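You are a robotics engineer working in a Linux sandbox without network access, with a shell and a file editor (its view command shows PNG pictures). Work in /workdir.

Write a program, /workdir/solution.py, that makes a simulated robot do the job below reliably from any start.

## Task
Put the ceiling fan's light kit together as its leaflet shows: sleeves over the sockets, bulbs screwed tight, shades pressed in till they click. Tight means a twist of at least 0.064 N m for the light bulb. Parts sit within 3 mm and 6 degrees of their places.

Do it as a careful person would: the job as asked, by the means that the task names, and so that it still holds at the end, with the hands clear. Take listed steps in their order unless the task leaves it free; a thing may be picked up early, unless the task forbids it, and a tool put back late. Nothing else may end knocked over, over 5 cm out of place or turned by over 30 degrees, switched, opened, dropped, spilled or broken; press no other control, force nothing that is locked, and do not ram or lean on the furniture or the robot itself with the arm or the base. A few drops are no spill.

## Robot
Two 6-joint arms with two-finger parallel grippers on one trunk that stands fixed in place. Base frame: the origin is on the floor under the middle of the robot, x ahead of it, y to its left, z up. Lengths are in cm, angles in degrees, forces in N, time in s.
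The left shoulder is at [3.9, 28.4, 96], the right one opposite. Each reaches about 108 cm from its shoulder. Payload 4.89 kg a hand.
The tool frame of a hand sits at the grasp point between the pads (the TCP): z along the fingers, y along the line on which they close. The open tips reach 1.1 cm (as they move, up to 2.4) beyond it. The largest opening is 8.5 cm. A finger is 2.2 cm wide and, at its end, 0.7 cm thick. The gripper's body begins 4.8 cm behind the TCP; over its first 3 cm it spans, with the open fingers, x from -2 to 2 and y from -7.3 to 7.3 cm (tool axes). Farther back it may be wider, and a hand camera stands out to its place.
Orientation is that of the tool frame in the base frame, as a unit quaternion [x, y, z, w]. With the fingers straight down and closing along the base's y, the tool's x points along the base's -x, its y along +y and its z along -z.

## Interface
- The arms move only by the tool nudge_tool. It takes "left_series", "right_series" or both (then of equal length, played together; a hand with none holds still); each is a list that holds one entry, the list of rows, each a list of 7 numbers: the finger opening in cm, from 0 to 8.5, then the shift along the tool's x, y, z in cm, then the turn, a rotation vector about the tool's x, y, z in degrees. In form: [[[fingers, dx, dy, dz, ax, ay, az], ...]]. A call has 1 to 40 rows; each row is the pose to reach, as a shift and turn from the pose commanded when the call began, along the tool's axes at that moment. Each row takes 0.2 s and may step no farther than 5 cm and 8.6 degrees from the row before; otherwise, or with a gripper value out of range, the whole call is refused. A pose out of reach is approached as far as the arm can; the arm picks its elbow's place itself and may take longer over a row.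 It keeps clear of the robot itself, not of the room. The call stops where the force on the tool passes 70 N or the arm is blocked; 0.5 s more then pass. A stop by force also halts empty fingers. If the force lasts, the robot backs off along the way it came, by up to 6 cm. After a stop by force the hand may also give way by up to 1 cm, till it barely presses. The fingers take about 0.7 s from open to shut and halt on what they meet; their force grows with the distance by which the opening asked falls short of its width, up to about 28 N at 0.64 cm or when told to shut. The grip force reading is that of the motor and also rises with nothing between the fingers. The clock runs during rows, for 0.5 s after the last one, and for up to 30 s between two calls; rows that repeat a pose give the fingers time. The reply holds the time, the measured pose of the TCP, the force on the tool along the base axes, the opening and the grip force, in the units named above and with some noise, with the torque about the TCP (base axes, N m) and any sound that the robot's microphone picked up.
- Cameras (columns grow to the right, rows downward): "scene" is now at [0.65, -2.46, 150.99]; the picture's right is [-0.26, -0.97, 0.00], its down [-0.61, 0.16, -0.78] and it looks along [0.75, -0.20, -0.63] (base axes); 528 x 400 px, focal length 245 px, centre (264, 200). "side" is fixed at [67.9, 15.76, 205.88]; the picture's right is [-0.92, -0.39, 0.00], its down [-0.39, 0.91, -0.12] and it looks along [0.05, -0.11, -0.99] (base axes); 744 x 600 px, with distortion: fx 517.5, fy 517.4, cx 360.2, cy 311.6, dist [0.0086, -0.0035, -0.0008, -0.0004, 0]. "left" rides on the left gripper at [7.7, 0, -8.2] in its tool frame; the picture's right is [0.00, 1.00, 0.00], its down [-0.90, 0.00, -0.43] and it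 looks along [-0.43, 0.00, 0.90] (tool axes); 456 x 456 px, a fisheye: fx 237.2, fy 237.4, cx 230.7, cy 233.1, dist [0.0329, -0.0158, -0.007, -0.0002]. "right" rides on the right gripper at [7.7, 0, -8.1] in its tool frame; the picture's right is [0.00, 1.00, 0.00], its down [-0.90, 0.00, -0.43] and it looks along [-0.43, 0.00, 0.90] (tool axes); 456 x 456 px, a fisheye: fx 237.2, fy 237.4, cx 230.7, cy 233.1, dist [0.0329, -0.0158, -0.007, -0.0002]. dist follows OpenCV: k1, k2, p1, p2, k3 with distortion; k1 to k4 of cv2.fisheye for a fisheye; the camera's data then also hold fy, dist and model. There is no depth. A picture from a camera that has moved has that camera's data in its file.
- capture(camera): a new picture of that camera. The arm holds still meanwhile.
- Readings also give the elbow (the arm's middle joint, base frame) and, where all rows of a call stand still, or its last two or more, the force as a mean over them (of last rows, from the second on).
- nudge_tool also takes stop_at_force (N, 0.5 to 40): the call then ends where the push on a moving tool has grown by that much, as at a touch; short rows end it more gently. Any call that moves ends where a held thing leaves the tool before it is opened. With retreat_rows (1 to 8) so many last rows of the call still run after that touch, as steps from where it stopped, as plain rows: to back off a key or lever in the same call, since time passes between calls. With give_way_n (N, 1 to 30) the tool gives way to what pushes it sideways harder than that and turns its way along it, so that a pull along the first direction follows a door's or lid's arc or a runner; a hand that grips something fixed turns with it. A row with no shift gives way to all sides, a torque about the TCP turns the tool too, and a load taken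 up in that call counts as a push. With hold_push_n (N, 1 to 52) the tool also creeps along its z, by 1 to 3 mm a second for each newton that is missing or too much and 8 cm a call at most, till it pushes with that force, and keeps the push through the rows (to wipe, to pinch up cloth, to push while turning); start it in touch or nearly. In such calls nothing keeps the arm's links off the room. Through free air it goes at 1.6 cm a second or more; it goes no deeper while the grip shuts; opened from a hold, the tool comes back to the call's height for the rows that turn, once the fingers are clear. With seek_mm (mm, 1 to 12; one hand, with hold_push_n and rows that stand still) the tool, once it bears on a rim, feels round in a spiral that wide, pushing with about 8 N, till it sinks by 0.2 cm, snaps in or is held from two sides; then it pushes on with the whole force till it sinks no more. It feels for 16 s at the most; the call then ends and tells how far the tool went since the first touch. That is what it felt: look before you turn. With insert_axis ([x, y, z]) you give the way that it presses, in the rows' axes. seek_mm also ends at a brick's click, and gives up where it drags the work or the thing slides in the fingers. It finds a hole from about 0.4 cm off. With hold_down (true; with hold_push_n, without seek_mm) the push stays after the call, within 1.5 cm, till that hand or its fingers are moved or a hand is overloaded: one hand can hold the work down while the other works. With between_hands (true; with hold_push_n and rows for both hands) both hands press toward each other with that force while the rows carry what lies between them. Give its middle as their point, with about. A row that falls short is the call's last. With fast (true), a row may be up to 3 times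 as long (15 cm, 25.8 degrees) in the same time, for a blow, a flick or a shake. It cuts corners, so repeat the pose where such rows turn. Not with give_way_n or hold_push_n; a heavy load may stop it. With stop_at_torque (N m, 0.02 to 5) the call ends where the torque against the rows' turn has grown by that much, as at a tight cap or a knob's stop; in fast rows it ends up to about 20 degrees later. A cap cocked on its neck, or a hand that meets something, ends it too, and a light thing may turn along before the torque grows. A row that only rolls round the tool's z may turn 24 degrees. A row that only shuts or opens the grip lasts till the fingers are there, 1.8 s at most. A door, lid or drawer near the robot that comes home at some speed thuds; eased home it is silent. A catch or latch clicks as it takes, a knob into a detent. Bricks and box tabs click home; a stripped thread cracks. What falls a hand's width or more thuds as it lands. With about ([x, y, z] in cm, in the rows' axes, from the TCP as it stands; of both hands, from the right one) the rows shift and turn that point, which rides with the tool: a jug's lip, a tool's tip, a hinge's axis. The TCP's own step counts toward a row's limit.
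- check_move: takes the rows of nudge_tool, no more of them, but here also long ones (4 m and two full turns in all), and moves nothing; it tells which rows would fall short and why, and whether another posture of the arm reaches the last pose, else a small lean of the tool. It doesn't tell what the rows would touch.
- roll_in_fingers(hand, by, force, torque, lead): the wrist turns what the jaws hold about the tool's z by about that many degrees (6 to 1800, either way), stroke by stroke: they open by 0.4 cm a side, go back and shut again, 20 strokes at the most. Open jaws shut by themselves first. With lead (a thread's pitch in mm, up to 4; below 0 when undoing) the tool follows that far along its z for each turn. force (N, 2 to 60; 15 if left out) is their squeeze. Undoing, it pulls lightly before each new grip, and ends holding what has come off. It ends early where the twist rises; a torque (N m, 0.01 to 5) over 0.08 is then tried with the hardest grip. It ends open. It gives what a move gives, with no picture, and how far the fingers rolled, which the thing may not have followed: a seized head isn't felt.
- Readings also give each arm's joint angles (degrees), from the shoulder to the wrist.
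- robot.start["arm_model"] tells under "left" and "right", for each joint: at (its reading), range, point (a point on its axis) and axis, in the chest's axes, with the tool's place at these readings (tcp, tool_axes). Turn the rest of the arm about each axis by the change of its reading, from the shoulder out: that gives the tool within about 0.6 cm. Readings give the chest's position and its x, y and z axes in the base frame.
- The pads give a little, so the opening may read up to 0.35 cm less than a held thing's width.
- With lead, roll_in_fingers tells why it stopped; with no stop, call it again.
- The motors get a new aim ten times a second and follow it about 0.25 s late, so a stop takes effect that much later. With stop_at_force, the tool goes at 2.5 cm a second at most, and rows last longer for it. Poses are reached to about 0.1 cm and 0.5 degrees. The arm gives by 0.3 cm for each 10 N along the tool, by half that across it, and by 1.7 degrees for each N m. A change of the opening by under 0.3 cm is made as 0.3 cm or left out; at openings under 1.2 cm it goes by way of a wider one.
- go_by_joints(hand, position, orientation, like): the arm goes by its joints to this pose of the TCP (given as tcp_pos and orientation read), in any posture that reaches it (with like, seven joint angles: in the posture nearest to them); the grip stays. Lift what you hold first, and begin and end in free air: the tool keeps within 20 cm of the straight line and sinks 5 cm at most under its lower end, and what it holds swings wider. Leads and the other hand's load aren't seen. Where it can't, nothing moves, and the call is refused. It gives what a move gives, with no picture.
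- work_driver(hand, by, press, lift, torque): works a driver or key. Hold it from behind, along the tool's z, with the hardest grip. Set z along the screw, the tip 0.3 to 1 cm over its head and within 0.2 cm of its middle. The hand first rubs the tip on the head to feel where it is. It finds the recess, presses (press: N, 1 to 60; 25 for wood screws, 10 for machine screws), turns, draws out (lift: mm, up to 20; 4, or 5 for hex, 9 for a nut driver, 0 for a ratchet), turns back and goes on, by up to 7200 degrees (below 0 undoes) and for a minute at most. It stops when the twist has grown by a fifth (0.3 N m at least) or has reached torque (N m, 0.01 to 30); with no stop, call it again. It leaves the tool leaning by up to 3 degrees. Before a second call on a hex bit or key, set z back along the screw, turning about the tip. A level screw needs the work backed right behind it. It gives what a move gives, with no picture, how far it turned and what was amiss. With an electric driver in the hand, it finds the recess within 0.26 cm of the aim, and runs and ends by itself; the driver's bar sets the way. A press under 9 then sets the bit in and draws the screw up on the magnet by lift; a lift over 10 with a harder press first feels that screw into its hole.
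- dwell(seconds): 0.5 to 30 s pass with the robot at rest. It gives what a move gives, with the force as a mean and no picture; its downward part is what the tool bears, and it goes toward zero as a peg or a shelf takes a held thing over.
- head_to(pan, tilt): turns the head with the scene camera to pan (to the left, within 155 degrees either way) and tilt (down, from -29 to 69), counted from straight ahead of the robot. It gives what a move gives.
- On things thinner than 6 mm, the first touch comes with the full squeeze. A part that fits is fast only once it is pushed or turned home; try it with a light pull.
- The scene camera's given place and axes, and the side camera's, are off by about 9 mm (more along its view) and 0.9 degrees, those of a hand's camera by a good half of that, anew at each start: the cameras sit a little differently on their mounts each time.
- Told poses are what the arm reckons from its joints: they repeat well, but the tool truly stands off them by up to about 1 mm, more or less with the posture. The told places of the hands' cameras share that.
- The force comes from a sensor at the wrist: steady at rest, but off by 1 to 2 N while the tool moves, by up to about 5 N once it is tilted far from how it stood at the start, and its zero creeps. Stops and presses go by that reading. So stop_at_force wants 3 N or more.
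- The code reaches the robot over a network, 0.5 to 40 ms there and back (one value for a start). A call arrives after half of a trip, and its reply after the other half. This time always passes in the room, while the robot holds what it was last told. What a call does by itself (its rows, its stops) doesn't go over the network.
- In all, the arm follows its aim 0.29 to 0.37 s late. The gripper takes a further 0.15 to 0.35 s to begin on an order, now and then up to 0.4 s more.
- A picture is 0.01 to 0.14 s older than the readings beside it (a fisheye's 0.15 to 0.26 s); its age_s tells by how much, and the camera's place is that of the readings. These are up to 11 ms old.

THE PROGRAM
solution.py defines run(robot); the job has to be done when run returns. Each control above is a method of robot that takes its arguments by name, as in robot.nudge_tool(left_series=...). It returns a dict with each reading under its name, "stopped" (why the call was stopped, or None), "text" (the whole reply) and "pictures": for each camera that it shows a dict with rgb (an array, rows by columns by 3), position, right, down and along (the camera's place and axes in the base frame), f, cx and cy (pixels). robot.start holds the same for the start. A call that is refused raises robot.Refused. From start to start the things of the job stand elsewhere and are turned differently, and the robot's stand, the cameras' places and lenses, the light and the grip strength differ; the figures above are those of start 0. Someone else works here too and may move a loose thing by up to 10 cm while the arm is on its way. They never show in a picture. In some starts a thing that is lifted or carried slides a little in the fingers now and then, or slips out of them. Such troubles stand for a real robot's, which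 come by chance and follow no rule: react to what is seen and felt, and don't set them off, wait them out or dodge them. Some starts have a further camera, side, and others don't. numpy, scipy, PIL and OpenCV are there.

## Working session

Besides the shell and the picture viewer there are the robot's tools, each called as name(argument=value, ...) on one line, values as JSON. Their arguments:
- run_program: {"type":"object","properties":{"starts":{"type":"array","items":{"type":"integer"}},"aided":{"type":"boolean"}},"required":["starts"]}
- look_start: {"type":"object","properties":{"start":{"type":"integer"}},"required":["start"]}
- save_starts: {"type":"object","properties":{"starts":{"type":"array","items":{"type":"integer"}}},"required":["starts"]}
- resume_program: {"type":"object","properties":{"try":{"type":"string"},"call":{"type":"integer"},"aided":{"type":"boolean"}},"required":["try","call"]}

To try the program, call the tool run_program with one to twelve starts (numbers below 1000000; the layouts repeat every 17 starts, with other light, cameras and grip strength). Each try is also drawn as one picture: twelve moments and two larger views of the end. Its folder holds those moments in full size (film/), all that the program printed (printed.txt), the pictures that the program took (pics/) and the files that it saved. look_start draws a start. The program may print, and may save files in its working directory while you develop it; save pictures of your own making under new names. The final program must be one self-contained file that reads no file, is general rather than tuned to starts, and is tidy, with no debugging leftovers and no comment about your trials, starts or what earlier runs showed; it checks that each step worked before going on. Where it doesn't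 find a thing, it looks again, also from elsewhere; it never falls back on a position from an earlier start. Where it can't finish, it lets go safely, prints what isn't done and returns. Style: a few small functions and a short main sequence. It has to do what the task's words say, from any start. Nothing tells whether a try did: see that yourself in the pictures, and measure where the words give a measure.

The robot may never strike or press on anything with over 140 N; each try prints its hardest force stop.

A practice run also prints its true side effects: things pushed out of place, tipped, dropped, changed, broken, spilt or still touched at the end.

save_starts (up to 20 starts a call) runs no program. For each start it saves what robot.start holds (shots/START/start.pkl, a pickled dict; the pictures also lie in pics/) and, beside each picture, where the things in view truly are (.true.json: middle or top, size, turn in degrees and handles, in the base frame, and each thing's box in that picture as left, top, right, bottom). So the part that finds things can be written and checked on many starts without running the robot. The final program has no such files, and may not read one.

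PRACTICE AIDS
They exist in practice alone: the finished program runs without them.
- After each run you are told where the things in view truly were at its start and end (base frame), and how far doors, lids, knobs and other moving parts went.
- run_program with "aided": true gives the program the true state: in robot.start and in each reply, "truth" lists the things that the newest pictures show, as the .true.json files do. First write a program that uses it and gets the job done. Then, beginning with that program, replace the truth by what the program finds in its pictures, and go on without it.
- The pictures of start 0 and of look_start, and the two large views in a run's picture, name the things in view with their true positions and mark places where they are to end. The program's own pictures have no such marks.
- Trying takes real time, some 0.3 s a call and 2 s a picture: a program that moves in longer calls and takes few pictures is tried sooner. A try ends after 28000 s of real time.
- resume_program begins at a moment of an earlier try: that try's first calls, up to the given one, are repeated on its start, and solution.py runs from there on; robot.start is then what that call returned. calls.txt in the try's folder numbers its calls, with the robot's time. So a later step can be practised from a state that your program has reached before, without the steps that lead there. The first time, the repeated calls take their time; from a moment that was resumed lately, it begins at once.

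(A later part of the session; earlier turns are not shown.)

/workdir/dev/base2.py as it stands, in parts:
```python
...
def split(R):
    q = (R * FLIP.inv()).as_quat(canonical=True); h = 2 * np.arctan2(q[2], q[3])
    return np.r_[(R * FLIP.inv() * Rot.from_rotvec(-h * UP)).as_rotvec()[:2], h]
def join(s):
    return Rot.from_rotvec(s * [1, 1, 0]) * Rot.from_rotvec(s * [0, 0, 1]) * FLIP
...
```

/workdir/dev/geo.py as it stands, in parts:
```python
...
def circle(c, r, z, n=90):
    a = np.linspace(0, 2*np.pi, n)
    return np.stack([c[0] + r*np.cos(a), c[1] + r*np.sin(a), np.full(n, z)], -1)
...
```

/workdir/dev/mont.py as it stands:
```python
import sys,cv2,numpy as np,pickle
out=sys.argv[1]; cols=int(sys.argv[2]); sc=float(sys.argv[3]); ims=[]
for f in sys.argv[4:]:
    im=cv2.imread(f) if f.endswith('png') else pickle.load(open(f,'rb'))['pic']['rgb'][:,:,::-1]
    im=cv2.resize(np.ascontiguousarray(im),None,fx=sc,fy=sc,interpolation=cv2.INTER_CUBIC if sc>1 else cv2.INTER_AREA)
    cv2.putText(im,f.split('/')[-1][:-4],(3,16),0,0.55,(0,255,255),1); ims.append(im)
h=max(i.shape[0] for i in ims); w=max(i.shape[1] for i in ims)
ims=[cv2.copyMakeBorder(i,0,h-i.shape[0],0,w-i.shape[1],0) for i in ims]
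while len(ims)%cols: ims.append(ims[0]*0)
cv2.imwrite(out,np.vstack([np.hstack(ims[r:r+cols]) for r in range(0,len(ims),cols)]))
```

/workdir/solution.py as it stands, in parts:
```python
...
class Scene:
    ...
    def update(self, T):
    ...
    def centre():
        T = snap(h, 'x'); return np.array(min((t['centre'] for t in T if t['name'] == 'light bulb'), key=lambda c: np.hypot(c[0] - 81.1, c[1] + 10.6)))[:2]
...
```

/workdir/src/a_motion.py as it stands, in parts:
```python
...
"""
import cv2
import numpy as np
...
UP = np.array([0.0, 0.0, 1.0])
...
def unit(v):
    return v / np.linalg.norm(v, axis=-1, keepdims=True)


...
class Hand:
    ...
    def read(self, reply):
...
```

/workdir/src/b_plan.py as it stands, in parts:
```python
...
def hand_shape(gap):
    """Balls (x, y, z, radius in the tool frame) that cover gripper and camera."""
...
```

```bash
cd /workdir; ls runs/022_start1 | tr '\n' ' '; python3 dev/mont.py /tmp/m.png 4 0.9 runs/022_start1/00[1-9]_*.pkl runs/022_start1/01[0-2]_*.pkl; grep -n "def screw" -A45 runs/019_start9/solution.py | head -80
```

```text
001_survey.pkl 002_survey.pkl 003_survey.pkl 004_calib.pkl 005_calib.pkl 006_calib.pkl 007_calib.pkl 008_calib.pkl 009_calib.pkl 010_calib.pkl 011_sleeve_hover.pkl 012_sleeve_near.pkl 013_sleeve_lifted.pkl 014_socket0.pkl 015_sleeve_over.pkl 016_sleeve_hover.pkl 017_sleeve_near.pkl 018_sleeve_lifted.pkl 019_socket0.pkl 020_sleeve_over.pkl 021_sleeve_hover.pkl 022_sleeve_near.pkl 023_sleeve_lifted.pkl 024_socket0.pkl 025_sleeve_over.pkl 026_bulb_hover.pkl 027_bulb_near.pkl 028_bulb_lifted.pkl 029_socket1.pkl 030_bulb_over.pkl 031_bulb_hover.pkl 032_bulb_near.pkl 033_bulb_lifted.pkl 034_socket1.pkl 035_bulb_over.pkl 036_bulb_hover.pkl 037_bulb_near.pkl 038_bulb_lifted.pkl 039_socket1.pkl 040_bulb_over.pkl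 041_shade_hover.pkl 042_shade_near.pkl 043_shade_lifted.pkl 044_socket2.pkl 045_shade_over.pkl 046_socket2.pkl 047_shade_hover.pkl 048_shade_near.pkl 049_shade_lifted.pkl 050_socket2.pkl 051_shade_over.pkl 052_survey.pkl 053_survey.pkl 054_survey.pkl 055_shade_hover.pkl 056_shade_near.pkl 057_shade_lifted.pkl 058_socket2.pkl 059_survey.pkl 060_survey.pkl 061_survey.pkl calls.txt film film.png pics printed.txt solution.py 
```

View /tmp/m.png

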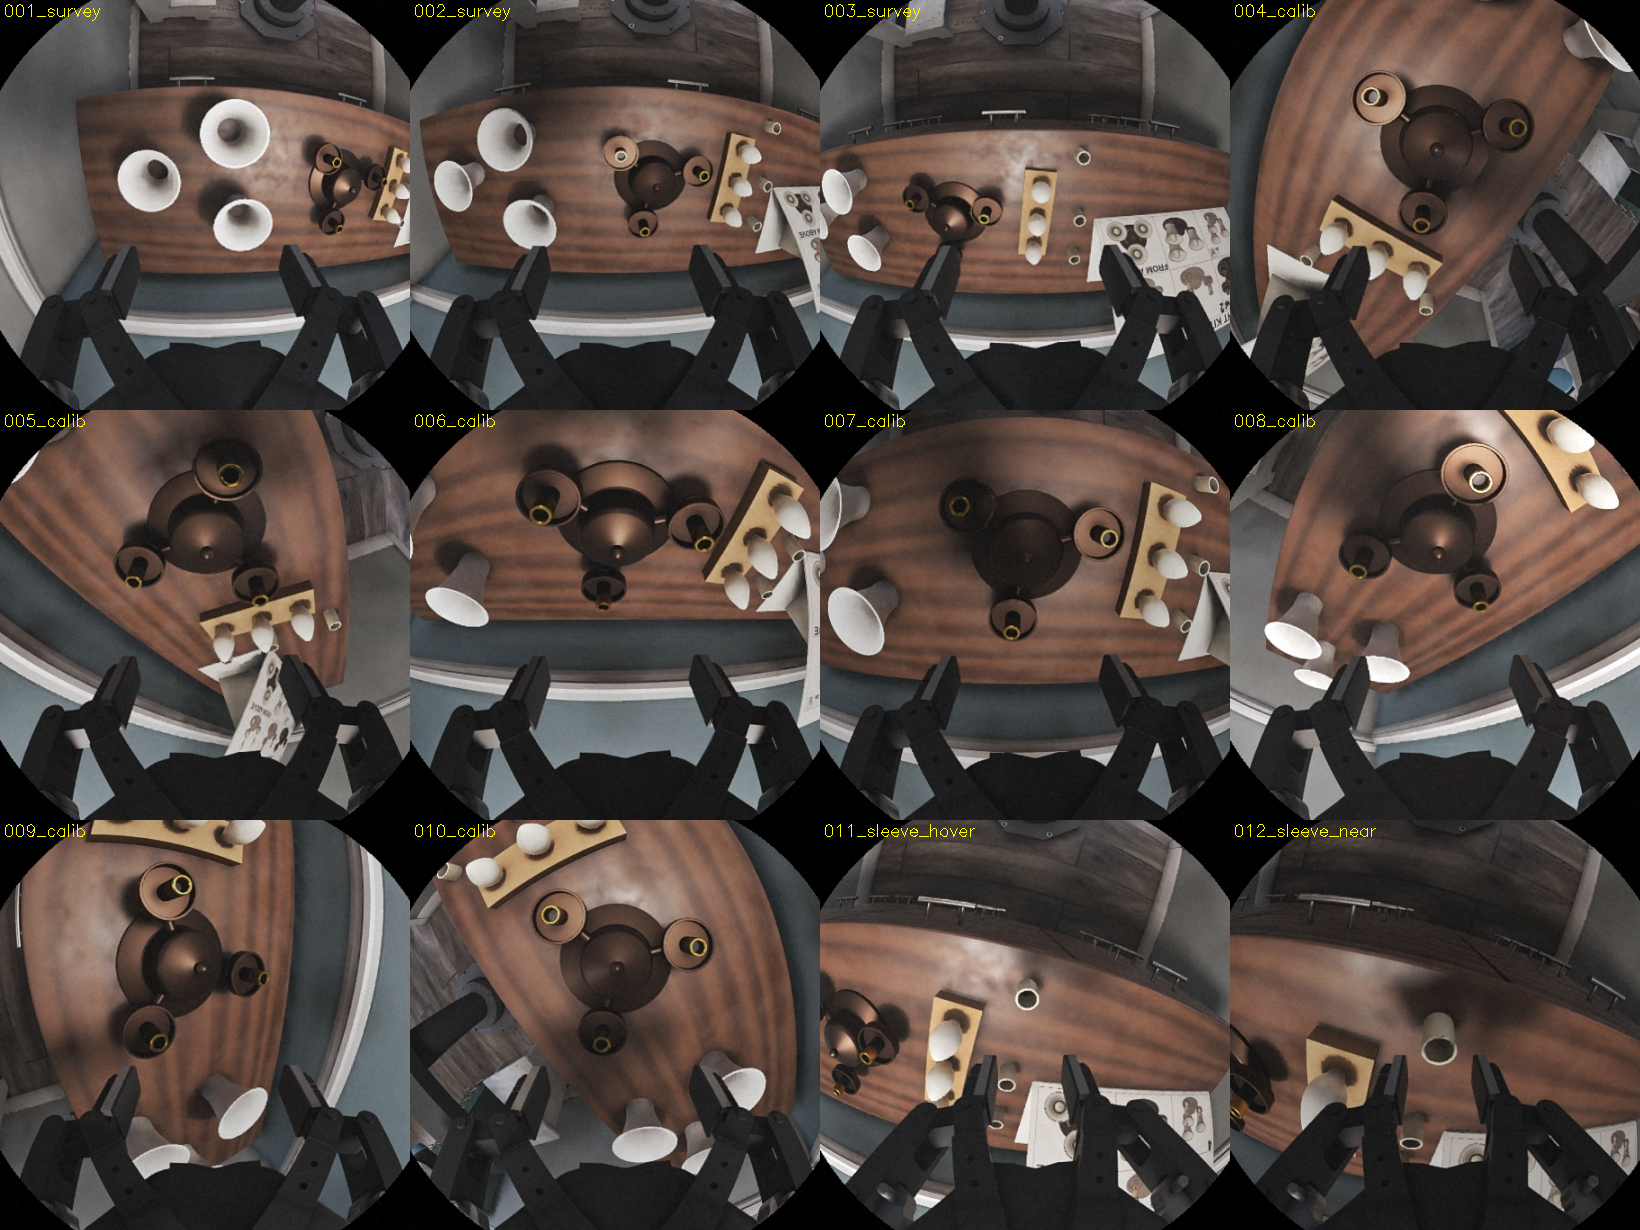

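View /workdir/start0/pics/000_side.png

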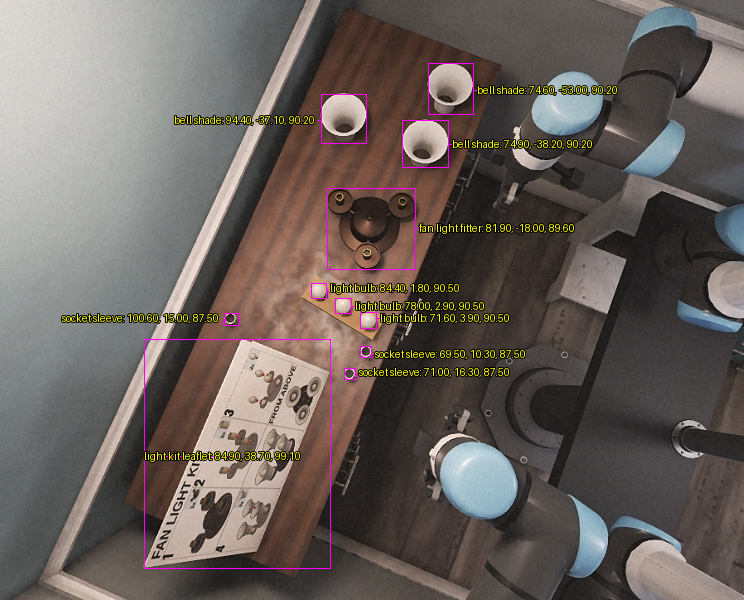

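```bash
cd /workdir; D=runs/022_start1; python3 dev/mont.py /tmp/m.png 4 0.9 $D/013* $D/019* $D/020* $D/027* $D/028* $D/034* $D/035* $D/042* $D/044* $D/045* $D/046* $D/053*; python3 dev/lay.py | cut -c1-220 | head -17; ls runs/021_start9/*.py runs/020_start9/*.py; grep -n "def screw" -A32 runs/02[01]_start9/solution.py | cut -d- -f3- | head -70
```

```text
0 SL 70,10:82 71,16:87 101,15:110 | B 72,4:80 78,3:85 84,2:90 | K 88,-19:85 77,-10:78 74,-24:71 | SH 75,-53:69 75,-38:69 94,-37:89 | L ([84.9, 38.7], -90.0)
1 SL 70,12:84 82,13:94 92,13:102 | B 76,5:84 82,4:89 88,4:94 | K 90,-15:88 80,-5:82 77,-19:74 | SH 73,-38:67 80,-51:75 88,-36:83 | L
2 SL 75,7:85 83,7:91 89,10:98 | B 70,-1:76 76,-1:81 83,-1:87 | K 93,-19:90 81,-11:82 80,-25:76 | SH 75,-38:69 83,-52:78 92,-37:86 | L
3 SL 69,16:86 82,15:95 91,13:101 | B 71,5:81 78,5:86 84,5:91 | K 92,-10:92 78,-10:79 85,-23:82 | SH 74,-35:68 94,-55:89 96,-38:91 | L
4 SL 71,14:86 80,13:92 98,1:102 | B 74,5:82 80,6:88 86,6:94 | K 90,-18:87 78,-9:79 76,-23:73 | SH 77,-37:71 82,-53:76 93,-37:87 | L
5 SL 73,12:87 83,11:94 89,9:97 | B 73,2:80 79,0:84 85,-0:90 | K 92,-18:90 79,-13:79 82,-27:77 | SH 73,-38:67 90,-38:84 91,-53:86 | L
6 SL 76,6:85 78,16:93 81,9:90 | B 74,-2:79 80,-2:84 87,-2:90 | K 90,-20:87 78,-12:78 78,-26:73 | SH 74,-37:68 90,-55:85 97,-39:91 | L
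7 SL 70,16:86 78,15:92 87,13:98 | B 77,7:86 84,7:92 90,7:97 | K 93,-11:93 79,-11:79 86,-23:83 | SH 76,-37:70 85,-52:79 98,-40:92 | L ([94.3, 37.5], -91.0)
8 SL 72,14:87 80,13:92 95,3:100 | B 74,3:82 81,4:88 87,5:94 | K 86,-20:83 79,-7:81 71,-19:69 | SH 74,-38:68 88,-38:82 94,-53:89 | L ([87.1, 36.9], -90.0)
9 SL 70,11:83 78,11:90 99,2:103 | B 70,3:78 76,3:83 83,3:89 | K 96,-14:94 82,-14:81 88,-26:83 | SH 75,-38:69 75,-54:70 95,-39:89 | L ([83.8, 37.9], -97.0)
10 SL 73,17:90 82,14:94 100,1:103 | B 73,6:83 80,5:87 86,4:93 | K 91,-16:89 78,-13:77 82,-26:77 | SH 74,-37:68 89,-54:84 94,-37:88 | L
11 SL 74,15:88 80,18:95 94,8:101 | B 74,4:82 80,5:88 87,5:94 | K 97,-13:95 83,-10:83 87,-23:83 | SH 74,-36:68 78,-54:73 95,-40:89 | L ([93.1, 37.4], -89.0)
12 SL 70,13:84 74,16:90 93,13:103 | B 74,3:81 80,2:86 86,1:91 | K 87,-17:85 74,-12:74 77,-26:73 | SH 75,-37:69 85,-55:80 93,-37:87 | L ([91.2, 38.3], -86.0)
13 SL 70,15:86 79,12:91 97,5:102 | B 70,3:79 77,4:84 83,5:90 | K 97,-19:94 89,-7:90 83,-20:80 | SH 72,-37:66 79,-52:73 89,-38:83 | L
14 SL 76,14:89 80,13:92 95,12:104 | B 76,5:84 82,6:90 88,6:95 | K 88,-11:87 74,-6:77 76,-20:74 | SH 77,-38:71 88,-54:82 92,-34:87 | L
15 SL 75,8:85 76,16:90 87,8:95 | B 74,0:80 81,0:86 87,0:92 | K 94,-16:92 80,-13:80 84,-26:80 | SH 75,-38:69 82,-51:76 99,-38:93 | L
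16 SL 73,16:89 80,14:93 87,11:97 | B 77,4:85 83,4:90 90,4:96 | K 93,-18:90 86,-5:88 79,-17:77 | SH 77,-36:71 88,-55:83 95,-40:89 | L
runs/020_start9/solution.py
runs/021_start9/solution.py
```

View /tmp/m.png

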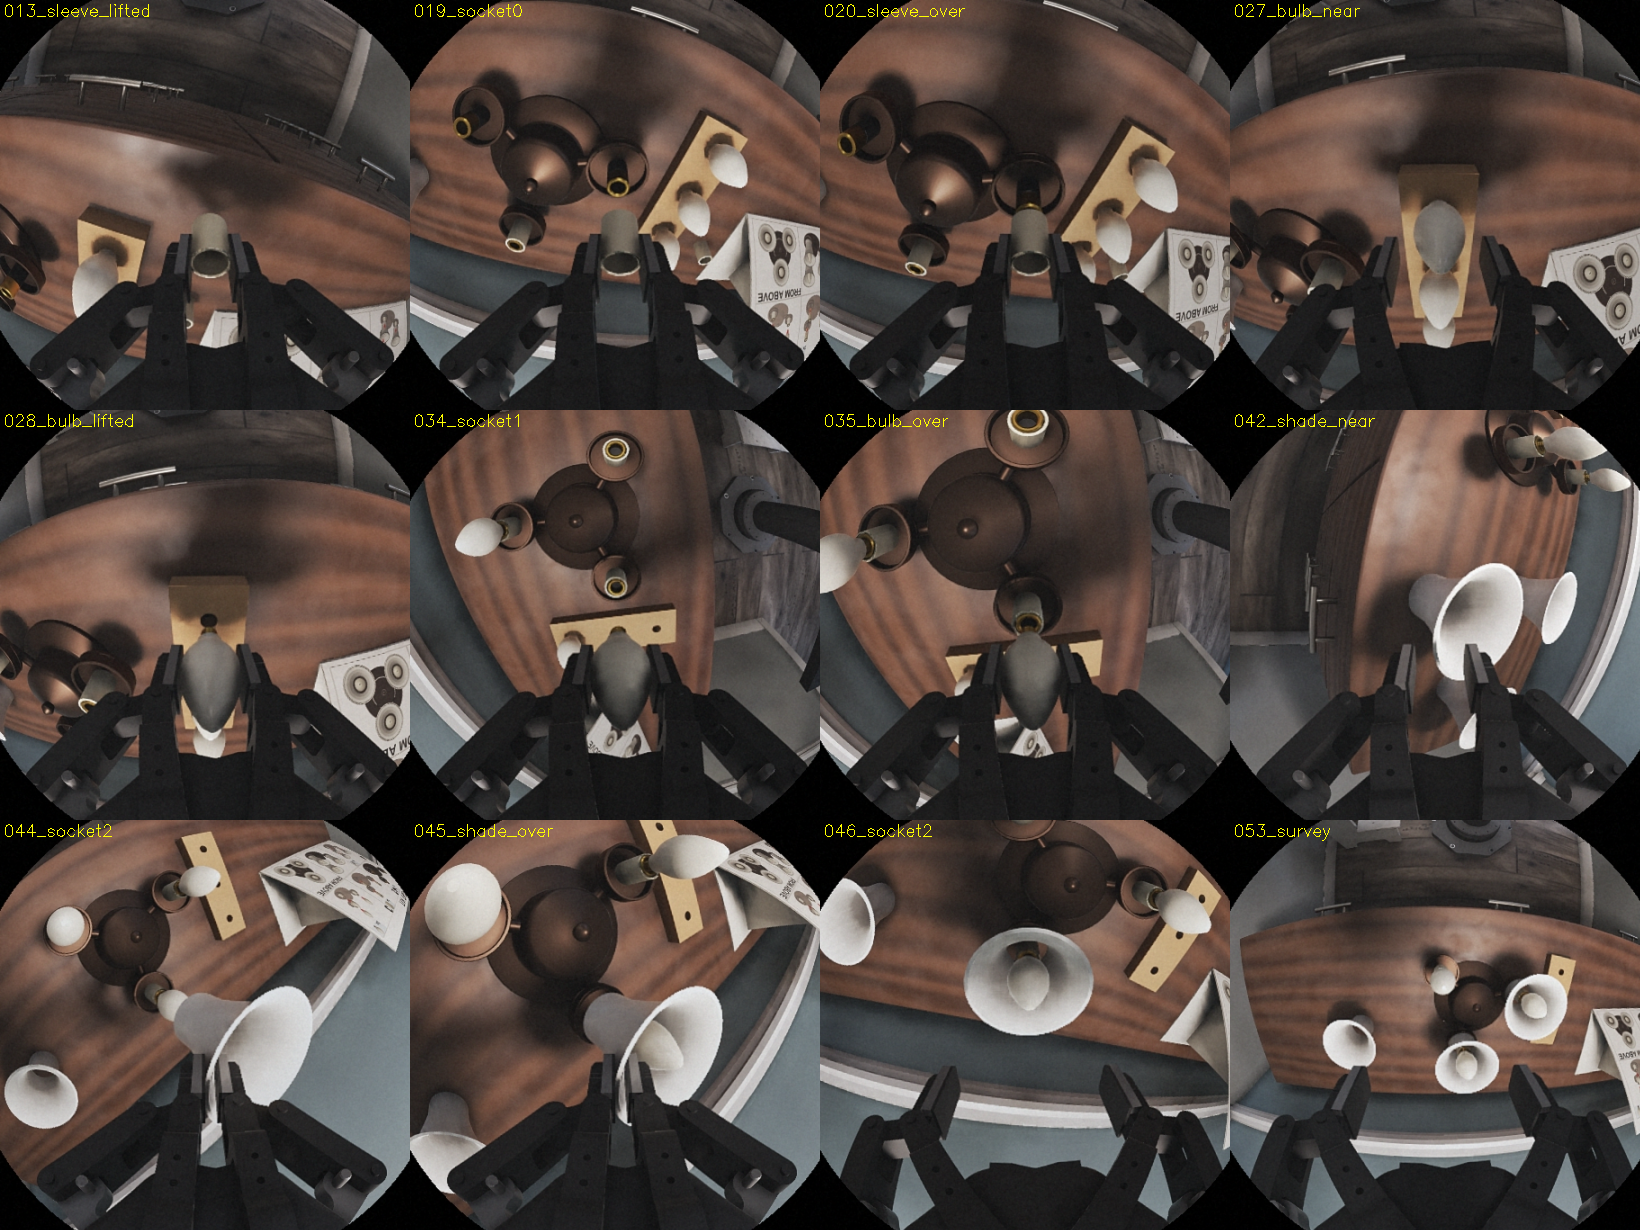

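```bash
cd /workdir; sed -n '/^def screw/,/^def put_shade/p' runs/021_start9/solution.py; sed -n '/^def screw/,/^def put_shade/p' runs/020_start9/solution.py | head -40
cat > src/c_see.py <<'EOF'


# ---------------------------------------------------------------- pictures

class View:
    """A picture of a hand's camera; `mount` corrects the camera's told place and axes."""

    def __init__(self, picture, pos, R, width, mount):
        self.picture, self.mount = picture, mount
        self.told_axes = np.array([picture['right'], picture['down'], picture['along']]).T
        red, green, blue = cv2.split(np.log(cv2.GaussianBlur(picture['rgb'].astype(np.float32), (0, 0), 0.6) + 12))
        self.tones = {'green': green, 'white': 1.5 * blue - 0.5 * red}
        self.clear = (cv2.GaussianBlur(picture['rgb'].max(-1), (0, 0), 2) > -1).astype(np.float32)
        self.clear = cv2.circle(0 * self.clear, (int(picture['cx']), int(picture['cy'])), 262, 1, -1)
        for *centre, radius in hand_shape(width):
            if centre[0] < 5:
                self.hide(pos + R.apply(centre), 0.8 * radius)

    @property
    def eye(self):
        return self.picture['position'] + self.told_axes @ self.mount[:3]

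    def pixels(self, points):
        axes = self.told_axes @ Rot.from_rotvec(self.mount[3:]).as_matrix()
        x, y, z = np.moveaxis((points - self.eye.astype(points.dtype)) @ axes.astype(points.dtype), -1, 0)
        off = np.hypot(x, y) + 1e-9
        angle = np.arctan2(off, z)
        scale = angle * np.polyval(np.r_[self.picture['dist'][3::-1], 1].astype(points.dtype), np.minimum(angle, 1.3) ** 2) / off
        return np.stack([self.picture['cx'] + self.picture['f'] * scale * x, self.picture['cy'] + self.picture['fy'] * scale * y], -1)

    def hide(self, centre, radius):
        rim = self.pixels(centre + outline(self.eye - centre, radius, radius, radius))
        cv2.fillConvexPoly(self.clear, rim.round().astype(np.int32), 0)

    def sample(self, image, points):
        uv = self.pixels(points.astype(np.float32)).astype(np.float32).reshape(-1, points.shape[-2], 2)
        parts = [cv2.remap(image, uv[k:k + 30000], None, cv2.INTER_LINEAR) for k in range(0, len(uv), 30000)]
        return np.concatenate(parts).reshape(points.shape[:-1])


ROUND = np.exp(2j * np.pi * np.arange(32) / 32)


def outline(to_eye, radius, above, below):
    """Points round the visible outline of an upright egg, from the middle of its widest circle."""
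    ray = unit(to_eye)[..., None, :]
    across = unit(np.cross(ray, [0.001, 0, 1]))
    normal = ROUND.real[:, None] * across + ROUND.imag[:, None] * np.cross(ray, across)
    normal = normal + ray * radius / np.linalg.norm(to_eye, axis=-1)[..., None, None]
    half = np.where(UP > 0, np.where(normal > 0, above, below), radius)
    return half * unit(half * normal)
EOF
cat > dev/data.py <<'EOF'
import pickle,glob,sys,numpy as np,cv2,os
np.set_printoptions(precision=2,suppress=True,linewidth=200)
NS={}
def build(*files):
    src=''.join(open('/workdir/src/'+f).read() for f in files); exec(compile(src,'sol','exec'),NS); return NS
RUNS=['runs/021_start9']+[f'runs/022_start{k}' for k in (1,2,3,4)]
def load(f): return pickle.load(open(f,'rb'))
def view(f,mount=None):
    d=load(f) if isinstance(f,str) else f
    v=NS['View'](d['pic'],np.array(d['p']),NS['Rot'].from_quat(d['q']),d['gap'],np.zeros(6) if mount is None else mount); v.d=d; return v
def sockets(T):
    for t in T:
        if t['name']=='fan light fitter':
            u=np.radians(t['yaw']+90+np.arange(3)*120); U=np.c_[np.cos(u),np.sin(u)]
            return np.array(t['centre'][:2])-2.05*U[0]+8.2*U
def sheet(ims,cols,out='/tmp/m.png',sc=1):
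    ims=[cv2.resize(np.ascontiguousarray(i),None,fx=sc,fy=sc,interpolation=cv2.INTER_CUBIC if sc>1 else cv2.INTER_AREA) for i in ims]
    while len(ims)%cols: ims.append(ims[0]*0)
    cv2.imwrite(out,np.vstack([np.hstack(ims[r:r+cols]) for r in range(0,len(ims),cols)])[:,:,::-1])
EOF
cat > /tmp/a.py <<'EOF'
import sys; sys.path.insert(0,'dev')
from data import *
globals().update(build('a_motion.py','b_plan.py','c_see.py'))
ims=[]
for n in (2,12,19,27,42,44):
    v=view(glob.glob(f'runs/022_start1/{n:03d}*')[0]); im=v.picture['rgb'].copy()
    im[v.clear==0,2]+=80; ims.append(im)
print({k:v.picture[k] for k in v.picture if k!='rgb'})
print(v.d['truth'][:3])
sheet(ims,3)
EOF
python3 /tmp/a.py
```

```text
{'position': array([ 78.61, -18.93, 117.72]), 'right': array([0.42, 0.72, 0.55]), 'down': array([ 0.66, -0.66,  0.36]), 'along': array([ 0.62,  0.21, -0.75]), 'f': 237.2, 'cx': 230.7, 'cy': 233.1, 'fy': 237.4, 'dist': array([ 0.03, -0.02, -0.01, -0.  ]), 'model': 'fisheye', 'age_s': 0.228}
[{'name': 'fan light fitter', 'centre': [84.0, -13.7, 89.6], 'size': [20.2, 18.4, 7.6], 'yaw': -103.0, 'tilt': 0, 'foot_top_z': [85.8, 93.4]}, {'name': 'socket sleeve', 'centre': [90.1, -15.0, 91.5], 'size': [2.4, 2.4, 3.5], 'yaw': -8.0, 'tilt': 0, 'foot_top_z': [89.8, 93.3]}, {'name': 'socket sleeve', 'centre': [79.7, -5.4, 91.5], 'size': [2.4, 2.4, 3.5], 'yaw': 0.0, 'tilt': 0, 'foot_top_z': [89.8, 93.3]}]
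```

View /tmp/m.png

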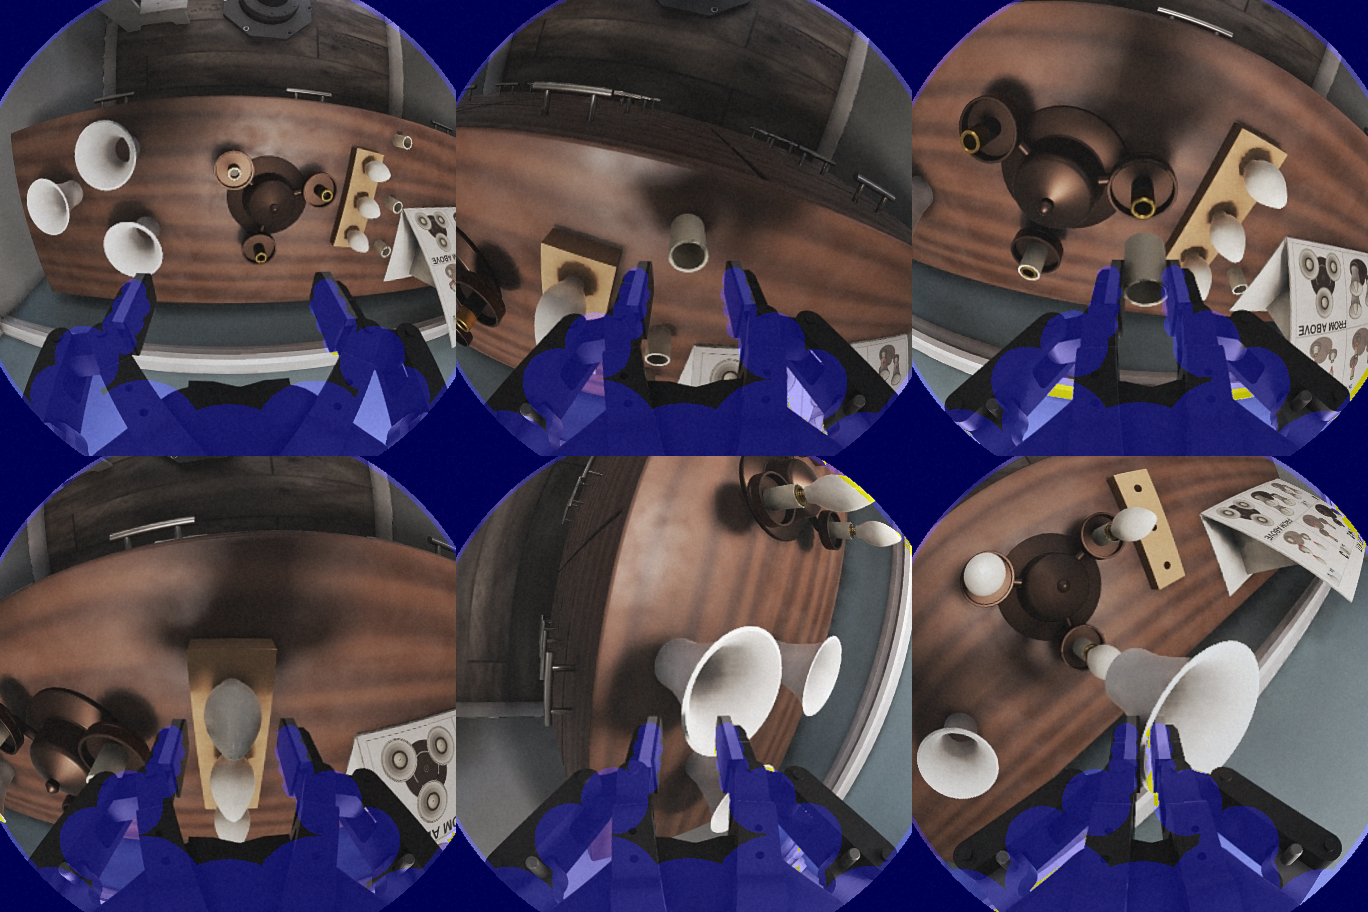

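```bash
cd /workdir; wc runs/0{19,20,21}_start9/solution.py; grep -n "^def \|stop_at_torque" runs/021_start9/solution.py | tail -22; grep -rn "stop_at_torque" --include=*.py . | cut -c1-160 | head -20
```

```text
   70   646  4585 runs/019_start9/solution.py
   57   504  3625 runs/020_start9/solution.py
  414  2448 19960 runs/021_start9/solution.py
  541  3598 28170 total
110:def hand_shape(gap):
120:def within_reach(hand, pos, R):
128:def room(hand, scene, point, R, offset, gap, own, rises=(0, 3)):
144:def snap(hand, tag):
149:def _read2(self, reply):
153:def note(hand, tag, kind):
239:def roomiest(scores):
246:def best_tilt(tilts, score):
250:def rooms(hand, scene, kind, place, foot, tilt):
256:def hover(hand, scene, kind, pos, R):
264:def holds(hand, kind):
270:def pick(hand, scene, kind, place, tilt):
288:def bring(hand, scene, kind, socket, R, height):
300:def foot_height(hand, scene, kind):
304:def lower(hand, scene, kind, height):
318:def put_sleeve(hand, scene, place, socket):
333:def stroke_range(scores):
343:def put_bulb(hand, scene, place, socket):
355:        if hand.shift(-0.25 * sweep / 360 * UP, -sweep, int(sweep / 8) + 1, about=about, stop_at_torque=0.1):
372:def put_shade(hand, scene, place, socket):
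384:def press_shade(hand, scene, socket):
401:def run(robot):
./dev/t13.py:17:        r = R.shift(-0.06 * UP, turn=-85, n=11, hold=2, about=[0, 0, 0.8], stop_at_torque=0.12); R.log('turn'); print('   ', tr(r, 'bulb', s), t
./runs/019_start9/solution.py:66:        r = R.shift(-0.06 * UP, turn=-85, n=11, hold=2, about=[0, 0, 0.8], stop_at_torque=0.12); R.log('turn'); print('   ', tr
./runs/021_start9/solution.py:355:        if hand.shift(-0.25 * sweep / 360 * UP, -sweep, int(sweep / 8) + 1, about=about, stop_at_torque=0.1):
```

```bash
cd /workdir; sed -n 343,371p runs/021_start9/solution.py; grep -i -n "stroke\|creep\|twist" runs/021_start9/printed.txt | head -30
```

```text
def put_bulb(hand, scene, place, socket):
    grip, target = GRIPS['bulb'], scene.sockets[socket]
    strokes = {t: stroke_range(rooms(hand, scene, 'bulb', target, 6.3, t)) for t in grip.tilts}
    tilt = best_tilt(grip.tilts, lambda t: min(rooms(hand, scene, 'bulb', place, grip.foot, t).max(), strokes[t][1] / 80))
    start, sweep = strokes[tilt]
    print('bulb', place, 'tilt', tilt, start, sweep)
    pick(hand, scene, 'bulb', place, tilt)
    bring(hand, scene, 'bulb', socket, tool(start, tilt), RING + 0.8)
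    lower(hand, scene, 'bulb', 6.95)
    about = grip.offset.tolist()
    for _ in range(int(1500 / sweep)):
        slack, pos = hand.twist, hand.pos
        if hand.shift(-0.25 * sweep / 360 * UP, -sweep, int(sweep / 8) + 1, about=about, stop_at_torque=0.1):
            note(hand, 'torque stop', 'bulb')
            for _ in range(10):
                hand.shift(turn=-2.5, about=about)
                if slack - hand.twist > 0.16:
                    note(hand, f'tight {slack - hand.twist}', 'bulb')
                    hand.grip(grip.opening)
                    hand.shift(3 * UP, rows=2)
                    return
        centre = hand.pos + hand.R.apply(grip.offset)
        hand.grip(grip.opening)
        back = (tool(start, tilt) * hand.R.inv()).as_rotvec(degrees=True)[2]
        hand.shift(turn=back, rows=int(back / 8) + 1, about=about)
        hand.grip(grip.squeeze)
    raise Setback('the bulb did not get tight')
```

```bash
cd /workdir; cat > src/c_see.py <<'EOF'


# ---------------------------------------------------------------- pictures

ROUND = np.exp(2j * np.pi * np.arange(32) / 32)


def outline(to_eye, radius, above, below):
    """Points round the visible outline of an upright egg (or a level circle), counted from its middle."""
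    ray = unit(to_eye)[..., None, :]
    across = unit(np.cross(ray, [0.001, 0, 1]))
    normal = ROUND.real[:, None] * across + ROUND.imag[:, None] * np.cross(ray, across)
    normal = normal + ray * radius / np.linalg.norm(to_eye, axis=-1)[..., None, None]
    half = np.where(UP > 0, np.where(normal > 0, above, below), radius)
    return half * unit(half * normal)


class View:
    """A picture from a hand's camera. `mount` is the shift and turn by which the camera is off its told place."""

    def __init__(self, picture, pos, R, width, mount):
        self.picture, self.mount = picture, mount
        self.told_axes = np.array([picture['right'], picture['down'], picture['along']]).T
        red, green, blue = cv2.split(np.log(cv2.GaussianBlur(picture['rgb'].astype(np.float32), (0, 0), 0.6) + 12))
        self.tones = {'green': green, 'white': 1.5 * blue - 0.5 * red}
        self.clear = cv2.circle(np.zeros_like(red), (int(picture['cx']), int(picture['cy'])), 262, 1, -1)
        for *centre, radius in hand_shape(width):
            if centre[0] < 5:
                ball = pos + R.apply(centre)
                rim = self.pixels(ball + outline(self.eye - ball, radius, radius, radius))
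                cv2.fillConvexPoly(self.clear, rim.round().astype(np.int32), 0)

    @property
    def eye(self):
        return self.picture['position'] + self.told_axes @ self.mount[:3]

    def pixels(self, points):
        lens, kind = self.picture, points.dtype
        axes = self.told_axes @ Rot.from_rotvec(self.mount[3:]).as_matrix()
        x, y, z = axes.T.astype(kind) @ (points.reshape(-1, 3) - self.eye.astype(kind)).T
        off = np.hypot(x, y) + 1e-9
        angle = np.arctan2(off, z)
        scale = angle / off * np.polyval(np.r_[lens['dist'][3::-1], 1].astype(kind), np.minimum(angle, 1.3) ** 2)
        uv = np.stack([lens['cx'] + lens['f'] * scale * x, lens['cy'] + lens['fy'] * scale * y], -1)
        return uv.reshape(points.shape[:-1] + (2,))

    def contrast(self, tone, probes, steps):
        """How much brighter the first probe of each step is than the second; 0 where the gripper hides them."""
        uv = self.pixels(np.asarray(probes, np.float32)).astype(np.float32)
        values = [cv2.remap(self.tones[tone], place, None, cv2.INTER_LINEAR) for place in uv]
        clear = np.minimum(*[cv2.remap(self.clear, uv[k], None, cv2.INTER_LINEAR) for k in (0, -1)])
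        return np.array([np.tanh(2.5 * (values[a] - values[b])) for a, b in steps]), clear


class Look:
    """What a part shows of itself: a bright ring of width `wall`, or the edge of a bright disc or egg."""

    def __init__(self, tone, radius, above=0, below=0, wall=None):
        self.tone, self.shape, self.wall = tone, (radius, above, below), wall
        offsets = [-1.15 * wall, 0, 1.15 * wall] if wall else [-0.3, -0.07, 0.07, 0.3]
        self.scales = 1 + np.array(offsets) / radius

    def match(self, view, centres, leans=None):
        """Score (1 at best) and visible share for each of the centres."""
        rim = outline(view.eye - centres, *self.shape)
        if leans is not None:
            rim = rim + np.cross(leans[:, None], rim)
        probes = [centres[:, None] + scale * rim for scale in self.scales]
        steps, clear = view.contrast(self.tone, probes, [(1, 0), (1, 2)] if self.wall else [(0, 3), (1, 2)])
        score = (steps.min(0) + steps.mean(0)) / 2
        return (score * clear).mean(-1), clear.mean(-1)


LOOKS = {'socket': Look('green', 0.76, wall=0.26), 'sleeve': Look('green', 1.08, wall=0.26),
         'bulb': Look('white', 1.75, 3.8, 2.6), 'shade': Look('white', 5.1)}


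def grid(*spans, n):
    return np.stack(np.meshgrid(*[np.linspace(-span, span, n) for span in spans], indexing='ij'), -1).reshape(-1, len(spans))


def climb(score, start, spans, n=13, rounds=4):
    """Search ever finer grids round start for the highest score."""
    for k in range(rounds):
        tries = start + grid(*spans, n=n) * min(1, 4 / n) ** k
        scores = score(tries)
        start = tries[scores.argmax()]
    return start, scores.max()


def level(places, height):
    return np.c_[places, np.full(len(places), height)]


def settle(views, look, centre, span):
    """The best fit near a centre at its height, and its score where it is visible."""
    place, total = climb(lambda tries: sum(look.match(view, level(tries, centre[2]))[0] for view in views),
                         centre[:2], (span, span), n=max(13, int(span / 0.07)))
    seen = sum(look.match(view, level([place], centre[2]))[1][0] for view in views)
    return place, total / max(seen, 0.7)


def calibrate(views, rings):
    """Fit the camera's mount and the places of the rings to where the pictures show them."""
    mount = views[0].mount
    for span in (1.2, 0.5):
        marks = []
        for view, (k, ring) in product(views, enumerate(rings)):
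            place, score = settle([view], LOOKS['socket'], ring, span)
            if score > 0.3:
                marks.append((view, k, view.pixels(np.r_[place, ring[2]])))

        def misses(values):
            mount[:] = values[:6]
            errors = [view.pixels(values[6:].reshape(3, 3)[k]) - pixel for view, k, pixel in marks]
            return np.r_[np.ravel(errors), 0.3 * mount / np.repeat([0.5, 0.01], 3)]

        fit = least_squares(misses, np.r_[mount, rings.ravel()], loss='soft_l1', f_scale=0.3, x_scale='jac')
        mount[:], rings = fit.x[:6], fit.x[6:].reshape(3, 3)
    return rings, len(marks), np.sqrt(np.mean(fit.fun ** 2))
EOF
sed -i 's/^import cv2$/from itertools import product\n\nimport cv2/' src/a_motion.py
cat > /tmp/a.py <<'EOF'
import sys,time; sys.path.insert(0,'dev')
from data import *
globals().update(build('a_motion.py','b_plan.py','c_see.py'))
M={}
for run in RUNS:
    mount=np.zeros(6); V=[view(f,mount) for f in sorted(glob.glob(run+'/*.pkl'))[:10]]
    S=sockets(V[1].d['truth']); t=time.time()
    rings,n,rms=calibrate(V,level(S+0.3,93.0)); M[run]=mount
    print(run,n,round(rms,2),mount[:3],np.degrees(mount[3:]),(rings-level(S,93.35)).ravel(),np.linalg.norm(rings-np.roll(rings,1,0),axis=1),round(time.time()-t,1))
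pickle.dump(M,open('/tmp/mounts.pkl','wb'))
EOF
python3 /tmp/a.py
```

```text
runs/021_start9 27 0.26 [0.3  0.11 0.93] [-0.24 -0.07  0.25] [-0.04  0.21 -0.04 -0.08  0.08  0.01  0.03  0.13 -0.02] [14.24 14.24 14.21] 0.6
runs/022_start1 28 0.34 [-0.32  0.08 -0.49] [-0.37  1.03  0.07] [-0.04  0.17 -0.01 -0.1   0.13  0.   -0.06  0.11 -0.03] [14.24 14.23 14.21] 0.6
runs/022_start2 29 0.25 [0.19 0.04 0.27] [-0.38 -0.09  0.24] [ 0.12 -0.12  0.04  0.17 -0.05  0.09  0.08 -0.01 -0.01] [14.19 14.2  14.17] 0.6
runs/022_start3 29 0.28 [0.17 0.72 0.11] [-0.19 -0.1  -0.19] [ 0.18 -0.07 -0.09  0.16 -0.03 -0.08  0.14 -0.07 -0.1 ] [14.22 14.22 14.22] 0.6
runs/022_start4 27 0.2 [-0.06 -0.01 -0.13] [-0.24  0.03 -0.15] [ 0.15 -0.12  0.    0.13 -0.16  0.03  0.2  -0.15 -0.06] [14.17 14.19 14.18] 0.6
```

```bash
cd /workdir; cat > /tmp/b.py <<'EOF'
import sys,time,collections; sys.path.insert(0,'dev')
from data import *
globals().update(build('a_motion.py','b_plan.py','c_see.py'))
M=pickle.load(open('/tmp/mounts.pkl','rb'))
UPS={'socket sleeve':('sleeve',1.75),'light bulb':('bulb',0.2),'bell shade':('shade',4.4)}
OFF={RUNS[0]:[-.03,.14],RUNS[1]:[-.07,.14],RUNS[2]:[.12,-.06],RUNS[3]:[.16,-.06],RUNS[4]:[.16,-.14]}
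E=collections.defaultdict(list)
for run in RUNS:
    for f in sorted(glob.glob(run+'/*.pkl')):
        v=view(f,M[run]); tag=os.path.basename(f)[4:-4]
        for t in v.d['truth']:
            if t['name'] not in UPS: continue
            kind,up=UPS[t['name']]; c=np.array(t['centre'])+[*OFF[run],up]
            dist=np.linalg.norm(c[:2]-v.d['p'][:2])
            loose=t['centre'][2]<90.9
            if tag in (kind+'_hover',kind+'_near'):
                if not loose or dist>(9 if kind=='shade' else 4): continue
                key=(kind,tag)
            elif tag=='survey': key=(kind,tag,loose)
            elif tag.startswith('socket') and not loose and t['centre'][2]<97: key=(kind,tag)
            else: continue
            if LOOKS[kind].match(v,c[None])[1][0]<0.6: continue
            p,s=settle([v],LOOKS[kind],c,1.0)
            u=unit((c-v.eye)[:2]); e=p-c[:2]
            E[key].append([e@u,e[1]*u[0]-e[0]*u[1],s,np.degrees(np.arccos(-unit(c-v.eye)[2]))])
            if (s<0.3 or np.linalg.norm(e)>0.35) and 'survey' not in key and loose: print(f,kind,e,s)
for k in sorted(E,key=str):
    a=np.array(E[k]); ok=np.hypot(a[:,0],a[:,1])<0.5
    print(k,len(a),'bad',(~ok).sum(),'mean',a[ok,:2].mean(0),'sd',a[ok,:2].std(0),'score',np.percentile(a[:,2],[0,10,50,100]),'ang',np.percentile(a[:,3],[0,100]).round())
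EOF
python3 /tmp/b.py
```

```text
runs/022_start1/022_sleeve_near.pkl sleeve [-0.01  0.17] 0.15532362
runs/022_start2/030_bulb_near.pkl bulb [-0.26 -0.29] 0.2933084
runs/022_start3/048_shade_near.pkl shade [-0.28  0.24] 0.92179936
('bulb', 'bulb_hover') 12 bad 0 mean [-0.09  0.01] sd [0.04 0.06] score [0.66 0.67 0.71 0.74] ang [17. 30.]
('bulb', 'bulb_near') 12 bad 0 mean [-0.08 -0.01] sd [0.07 0.14] score [0.29 0.34 0.49 0.58] ang [30. 47.]
('bulb', 'socket1') 13 bad 2 mean [-0.25  0.01] sd [0.13 0.04] score [0.12 0.19 0.74 0.86] ang [27. 57.]
('bulb', 'socket2') 62 bad 12 mean [-0.09 -0.  ] sd [0.09 0.06] score [-0.01  0.27  0.5   0.94] ang [ 5. 58.]
('bulb', 'survey', False) 32 bad 3 mean [-0.2   0.03] sd [0.11 0.06] score [0.06 0.26 0.65 0.86] ang [13. 53.]
('bulb', 'survey', True) 45 bad 2 mean [-0.03  0.06] sd [0.09 0.08] score [0.3  0.48 0.65 0.74] ang [12. 56.]
('shade', 'shade_hover') 15 bad 0 mean [-0.12 -0.03] sd [0.03 0.05] score [0.89 0.89 0.92 0.95] ang [26. 28.]
('shade', 'shade_near') 12 bad 0 mean [-0.24  0.  ] sd [0.05 0.05] score [0.92 0.92 0.94 0.97] ang [52. 54.]
('shade', 'socket2') 29 bad 1 mean [-0.2   0.01] sd [0.1  0.05] score [0.03 0.7  0.89 0.97] ang [33. 61.]
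('shade', 'survey', False) 17 bad 0 mean [-0.16  0.04] sd [0.1  0.08] score [0.16 0.36 0.76 0.87] ang [28. 55.]
('shade', 'survey', True) 60 bad 8 mean [-0.22 -0.04] sd [0.13 0.05] score [0.49 0.64 0.77 0.9 ] ang [ 5. 65.]
('sleeve', 'sleeve_hover') 15 bad 0 mean [-0.03 -0.  ] sd [0.05 0.05] score [0.79 0.84 0.87 0.93] ang [23. 43.]
('sleeve', 'sleeve_near') 12 bad 0 mean [-0.06  0.02] sd [0.08 0.04] score [0.16 0.32 0.71 0.91] ang [33. 68.]
('sleeve', 'socket0') 12 bad 1 mean [-0.02  0.02] sd [0.08 0.06] score [0.02 0.7  0.82 0.88] ang [54. 69.]
('sleeve', 'socket1') 41 bad 5 mean [-0.09  0.03] sd [0.14 0.07] score [0.   0.07 0.61 0.92] ang [ 7. 51.]
('sleeve', 'socket2') 67 bad 32 mean [-0.18 -0.01] sd [0.17 0.1 ] score [0.01 0.03 0.09 0.45] ang [ 4. 52.]
('sleeve', 'survey', False) 40 bad 21 mean [-0.1 -0. ] sd [0.16 0.13] score [0.01 0.02 0.09 0.67] ang [11. 50.]
('sleeve', 'survey', True) 34 bad 0 mean [-0.    0.05] sd [0.09 0.06] score [0.15 0.33 0.56 0.73] ang [18. 59.]
```

```bash
cd /workdir; cat > /tmp/c.py <<'EOF'
import sys,time,collections; sys.path.insert(0,'dev')
from data import *
globals().update(build('a_motion.py','b_plan.py','c_see.py'))
M=pickle.load(open('/tmp/mounts.pkl','rb'))
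UPS={'socket sleeve':('sleeve',1.75),'light bulb':('bulb',0.2),'bell shade':('shade',4.4)}
OFF={RUNS[0]:[-.03,.14,-.02],RUNS[1]:[-.07,.14,-.01],RUNS[2]:[.12,-.06,.04],RUNS[3]:[.16,-.06,-.09],RUNS[4]:[.16,-.14,-.01]}
S=collections.defaultdict(list)
for run in RUNS:
    for f in sorted(glob.glob(run+'/*.pkl')):
        v=view(f,M[run]); tag=os.path.basename(f)[4:-4]
        for t in v.d['truth']:
            if t['name'] not in UPS: continue
            kind,up=UPS[t['name']]; c=np.array(t['centre'])+OFF[run]+up*UP
            if t['centre'][2]<90.9 and np.linalg.norm(c-v.eye)<32 and LOOKS[kind].match(v,c[None])[1][0]>0.8: S[kind].append((v,c))
def total(kind,look,dz): return np.mean([look.match(v,c[None]+dz*UP)[0][0] for v,c in S[kind]])
for kind,x0,mk in (('shade',[0,5.1],lambda x:Look('white',x[1])),('sleeve',[0,1.08,.26],lambda x:Look('green',x[1],wall=x[2])),('bulb',[0,1.75,3.8,2.6],lambda x:Look('white',*x[1:]))):
    r=minimize(lambda x:-total(kind,mk(x),x[0]),x0,method='Nelder-Mead',options=dict(xatol=.005,fatol=1e-4,initial_simplex=np.vstack([x0,x0+0.1*np.eye(len(x0))])))
    print(kind,len(S[kind]),total(kind,mk(x0),0),r.x,-r.fun)
ims=[]
for f,run in (('runs/022_start1/022_sleeve_near.pkl',1),('runs/022_start2/030_bulb_near.pkl',2),('runs/022_start1/021_sleeve_hover.pkl',1),('runs/022_start2/029_bulb_hover.pkl',2)):
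    ims.append(load(f)['pic']['rgb'][120:360,110:350])
sheet(ims,4,sc=1.8)
EOF
python3 /tmp/c.py
```

```text
shade 81 0.678027 [-0.18  5.18] 0.8212140798568726
sleeve 40 0.6673255 [-0.01  1.14  0.66] 0.7893933057785034
bulb 161 0.5113149 [-0.03  1.68  3.75  2.65] 0.5471025705337524
```

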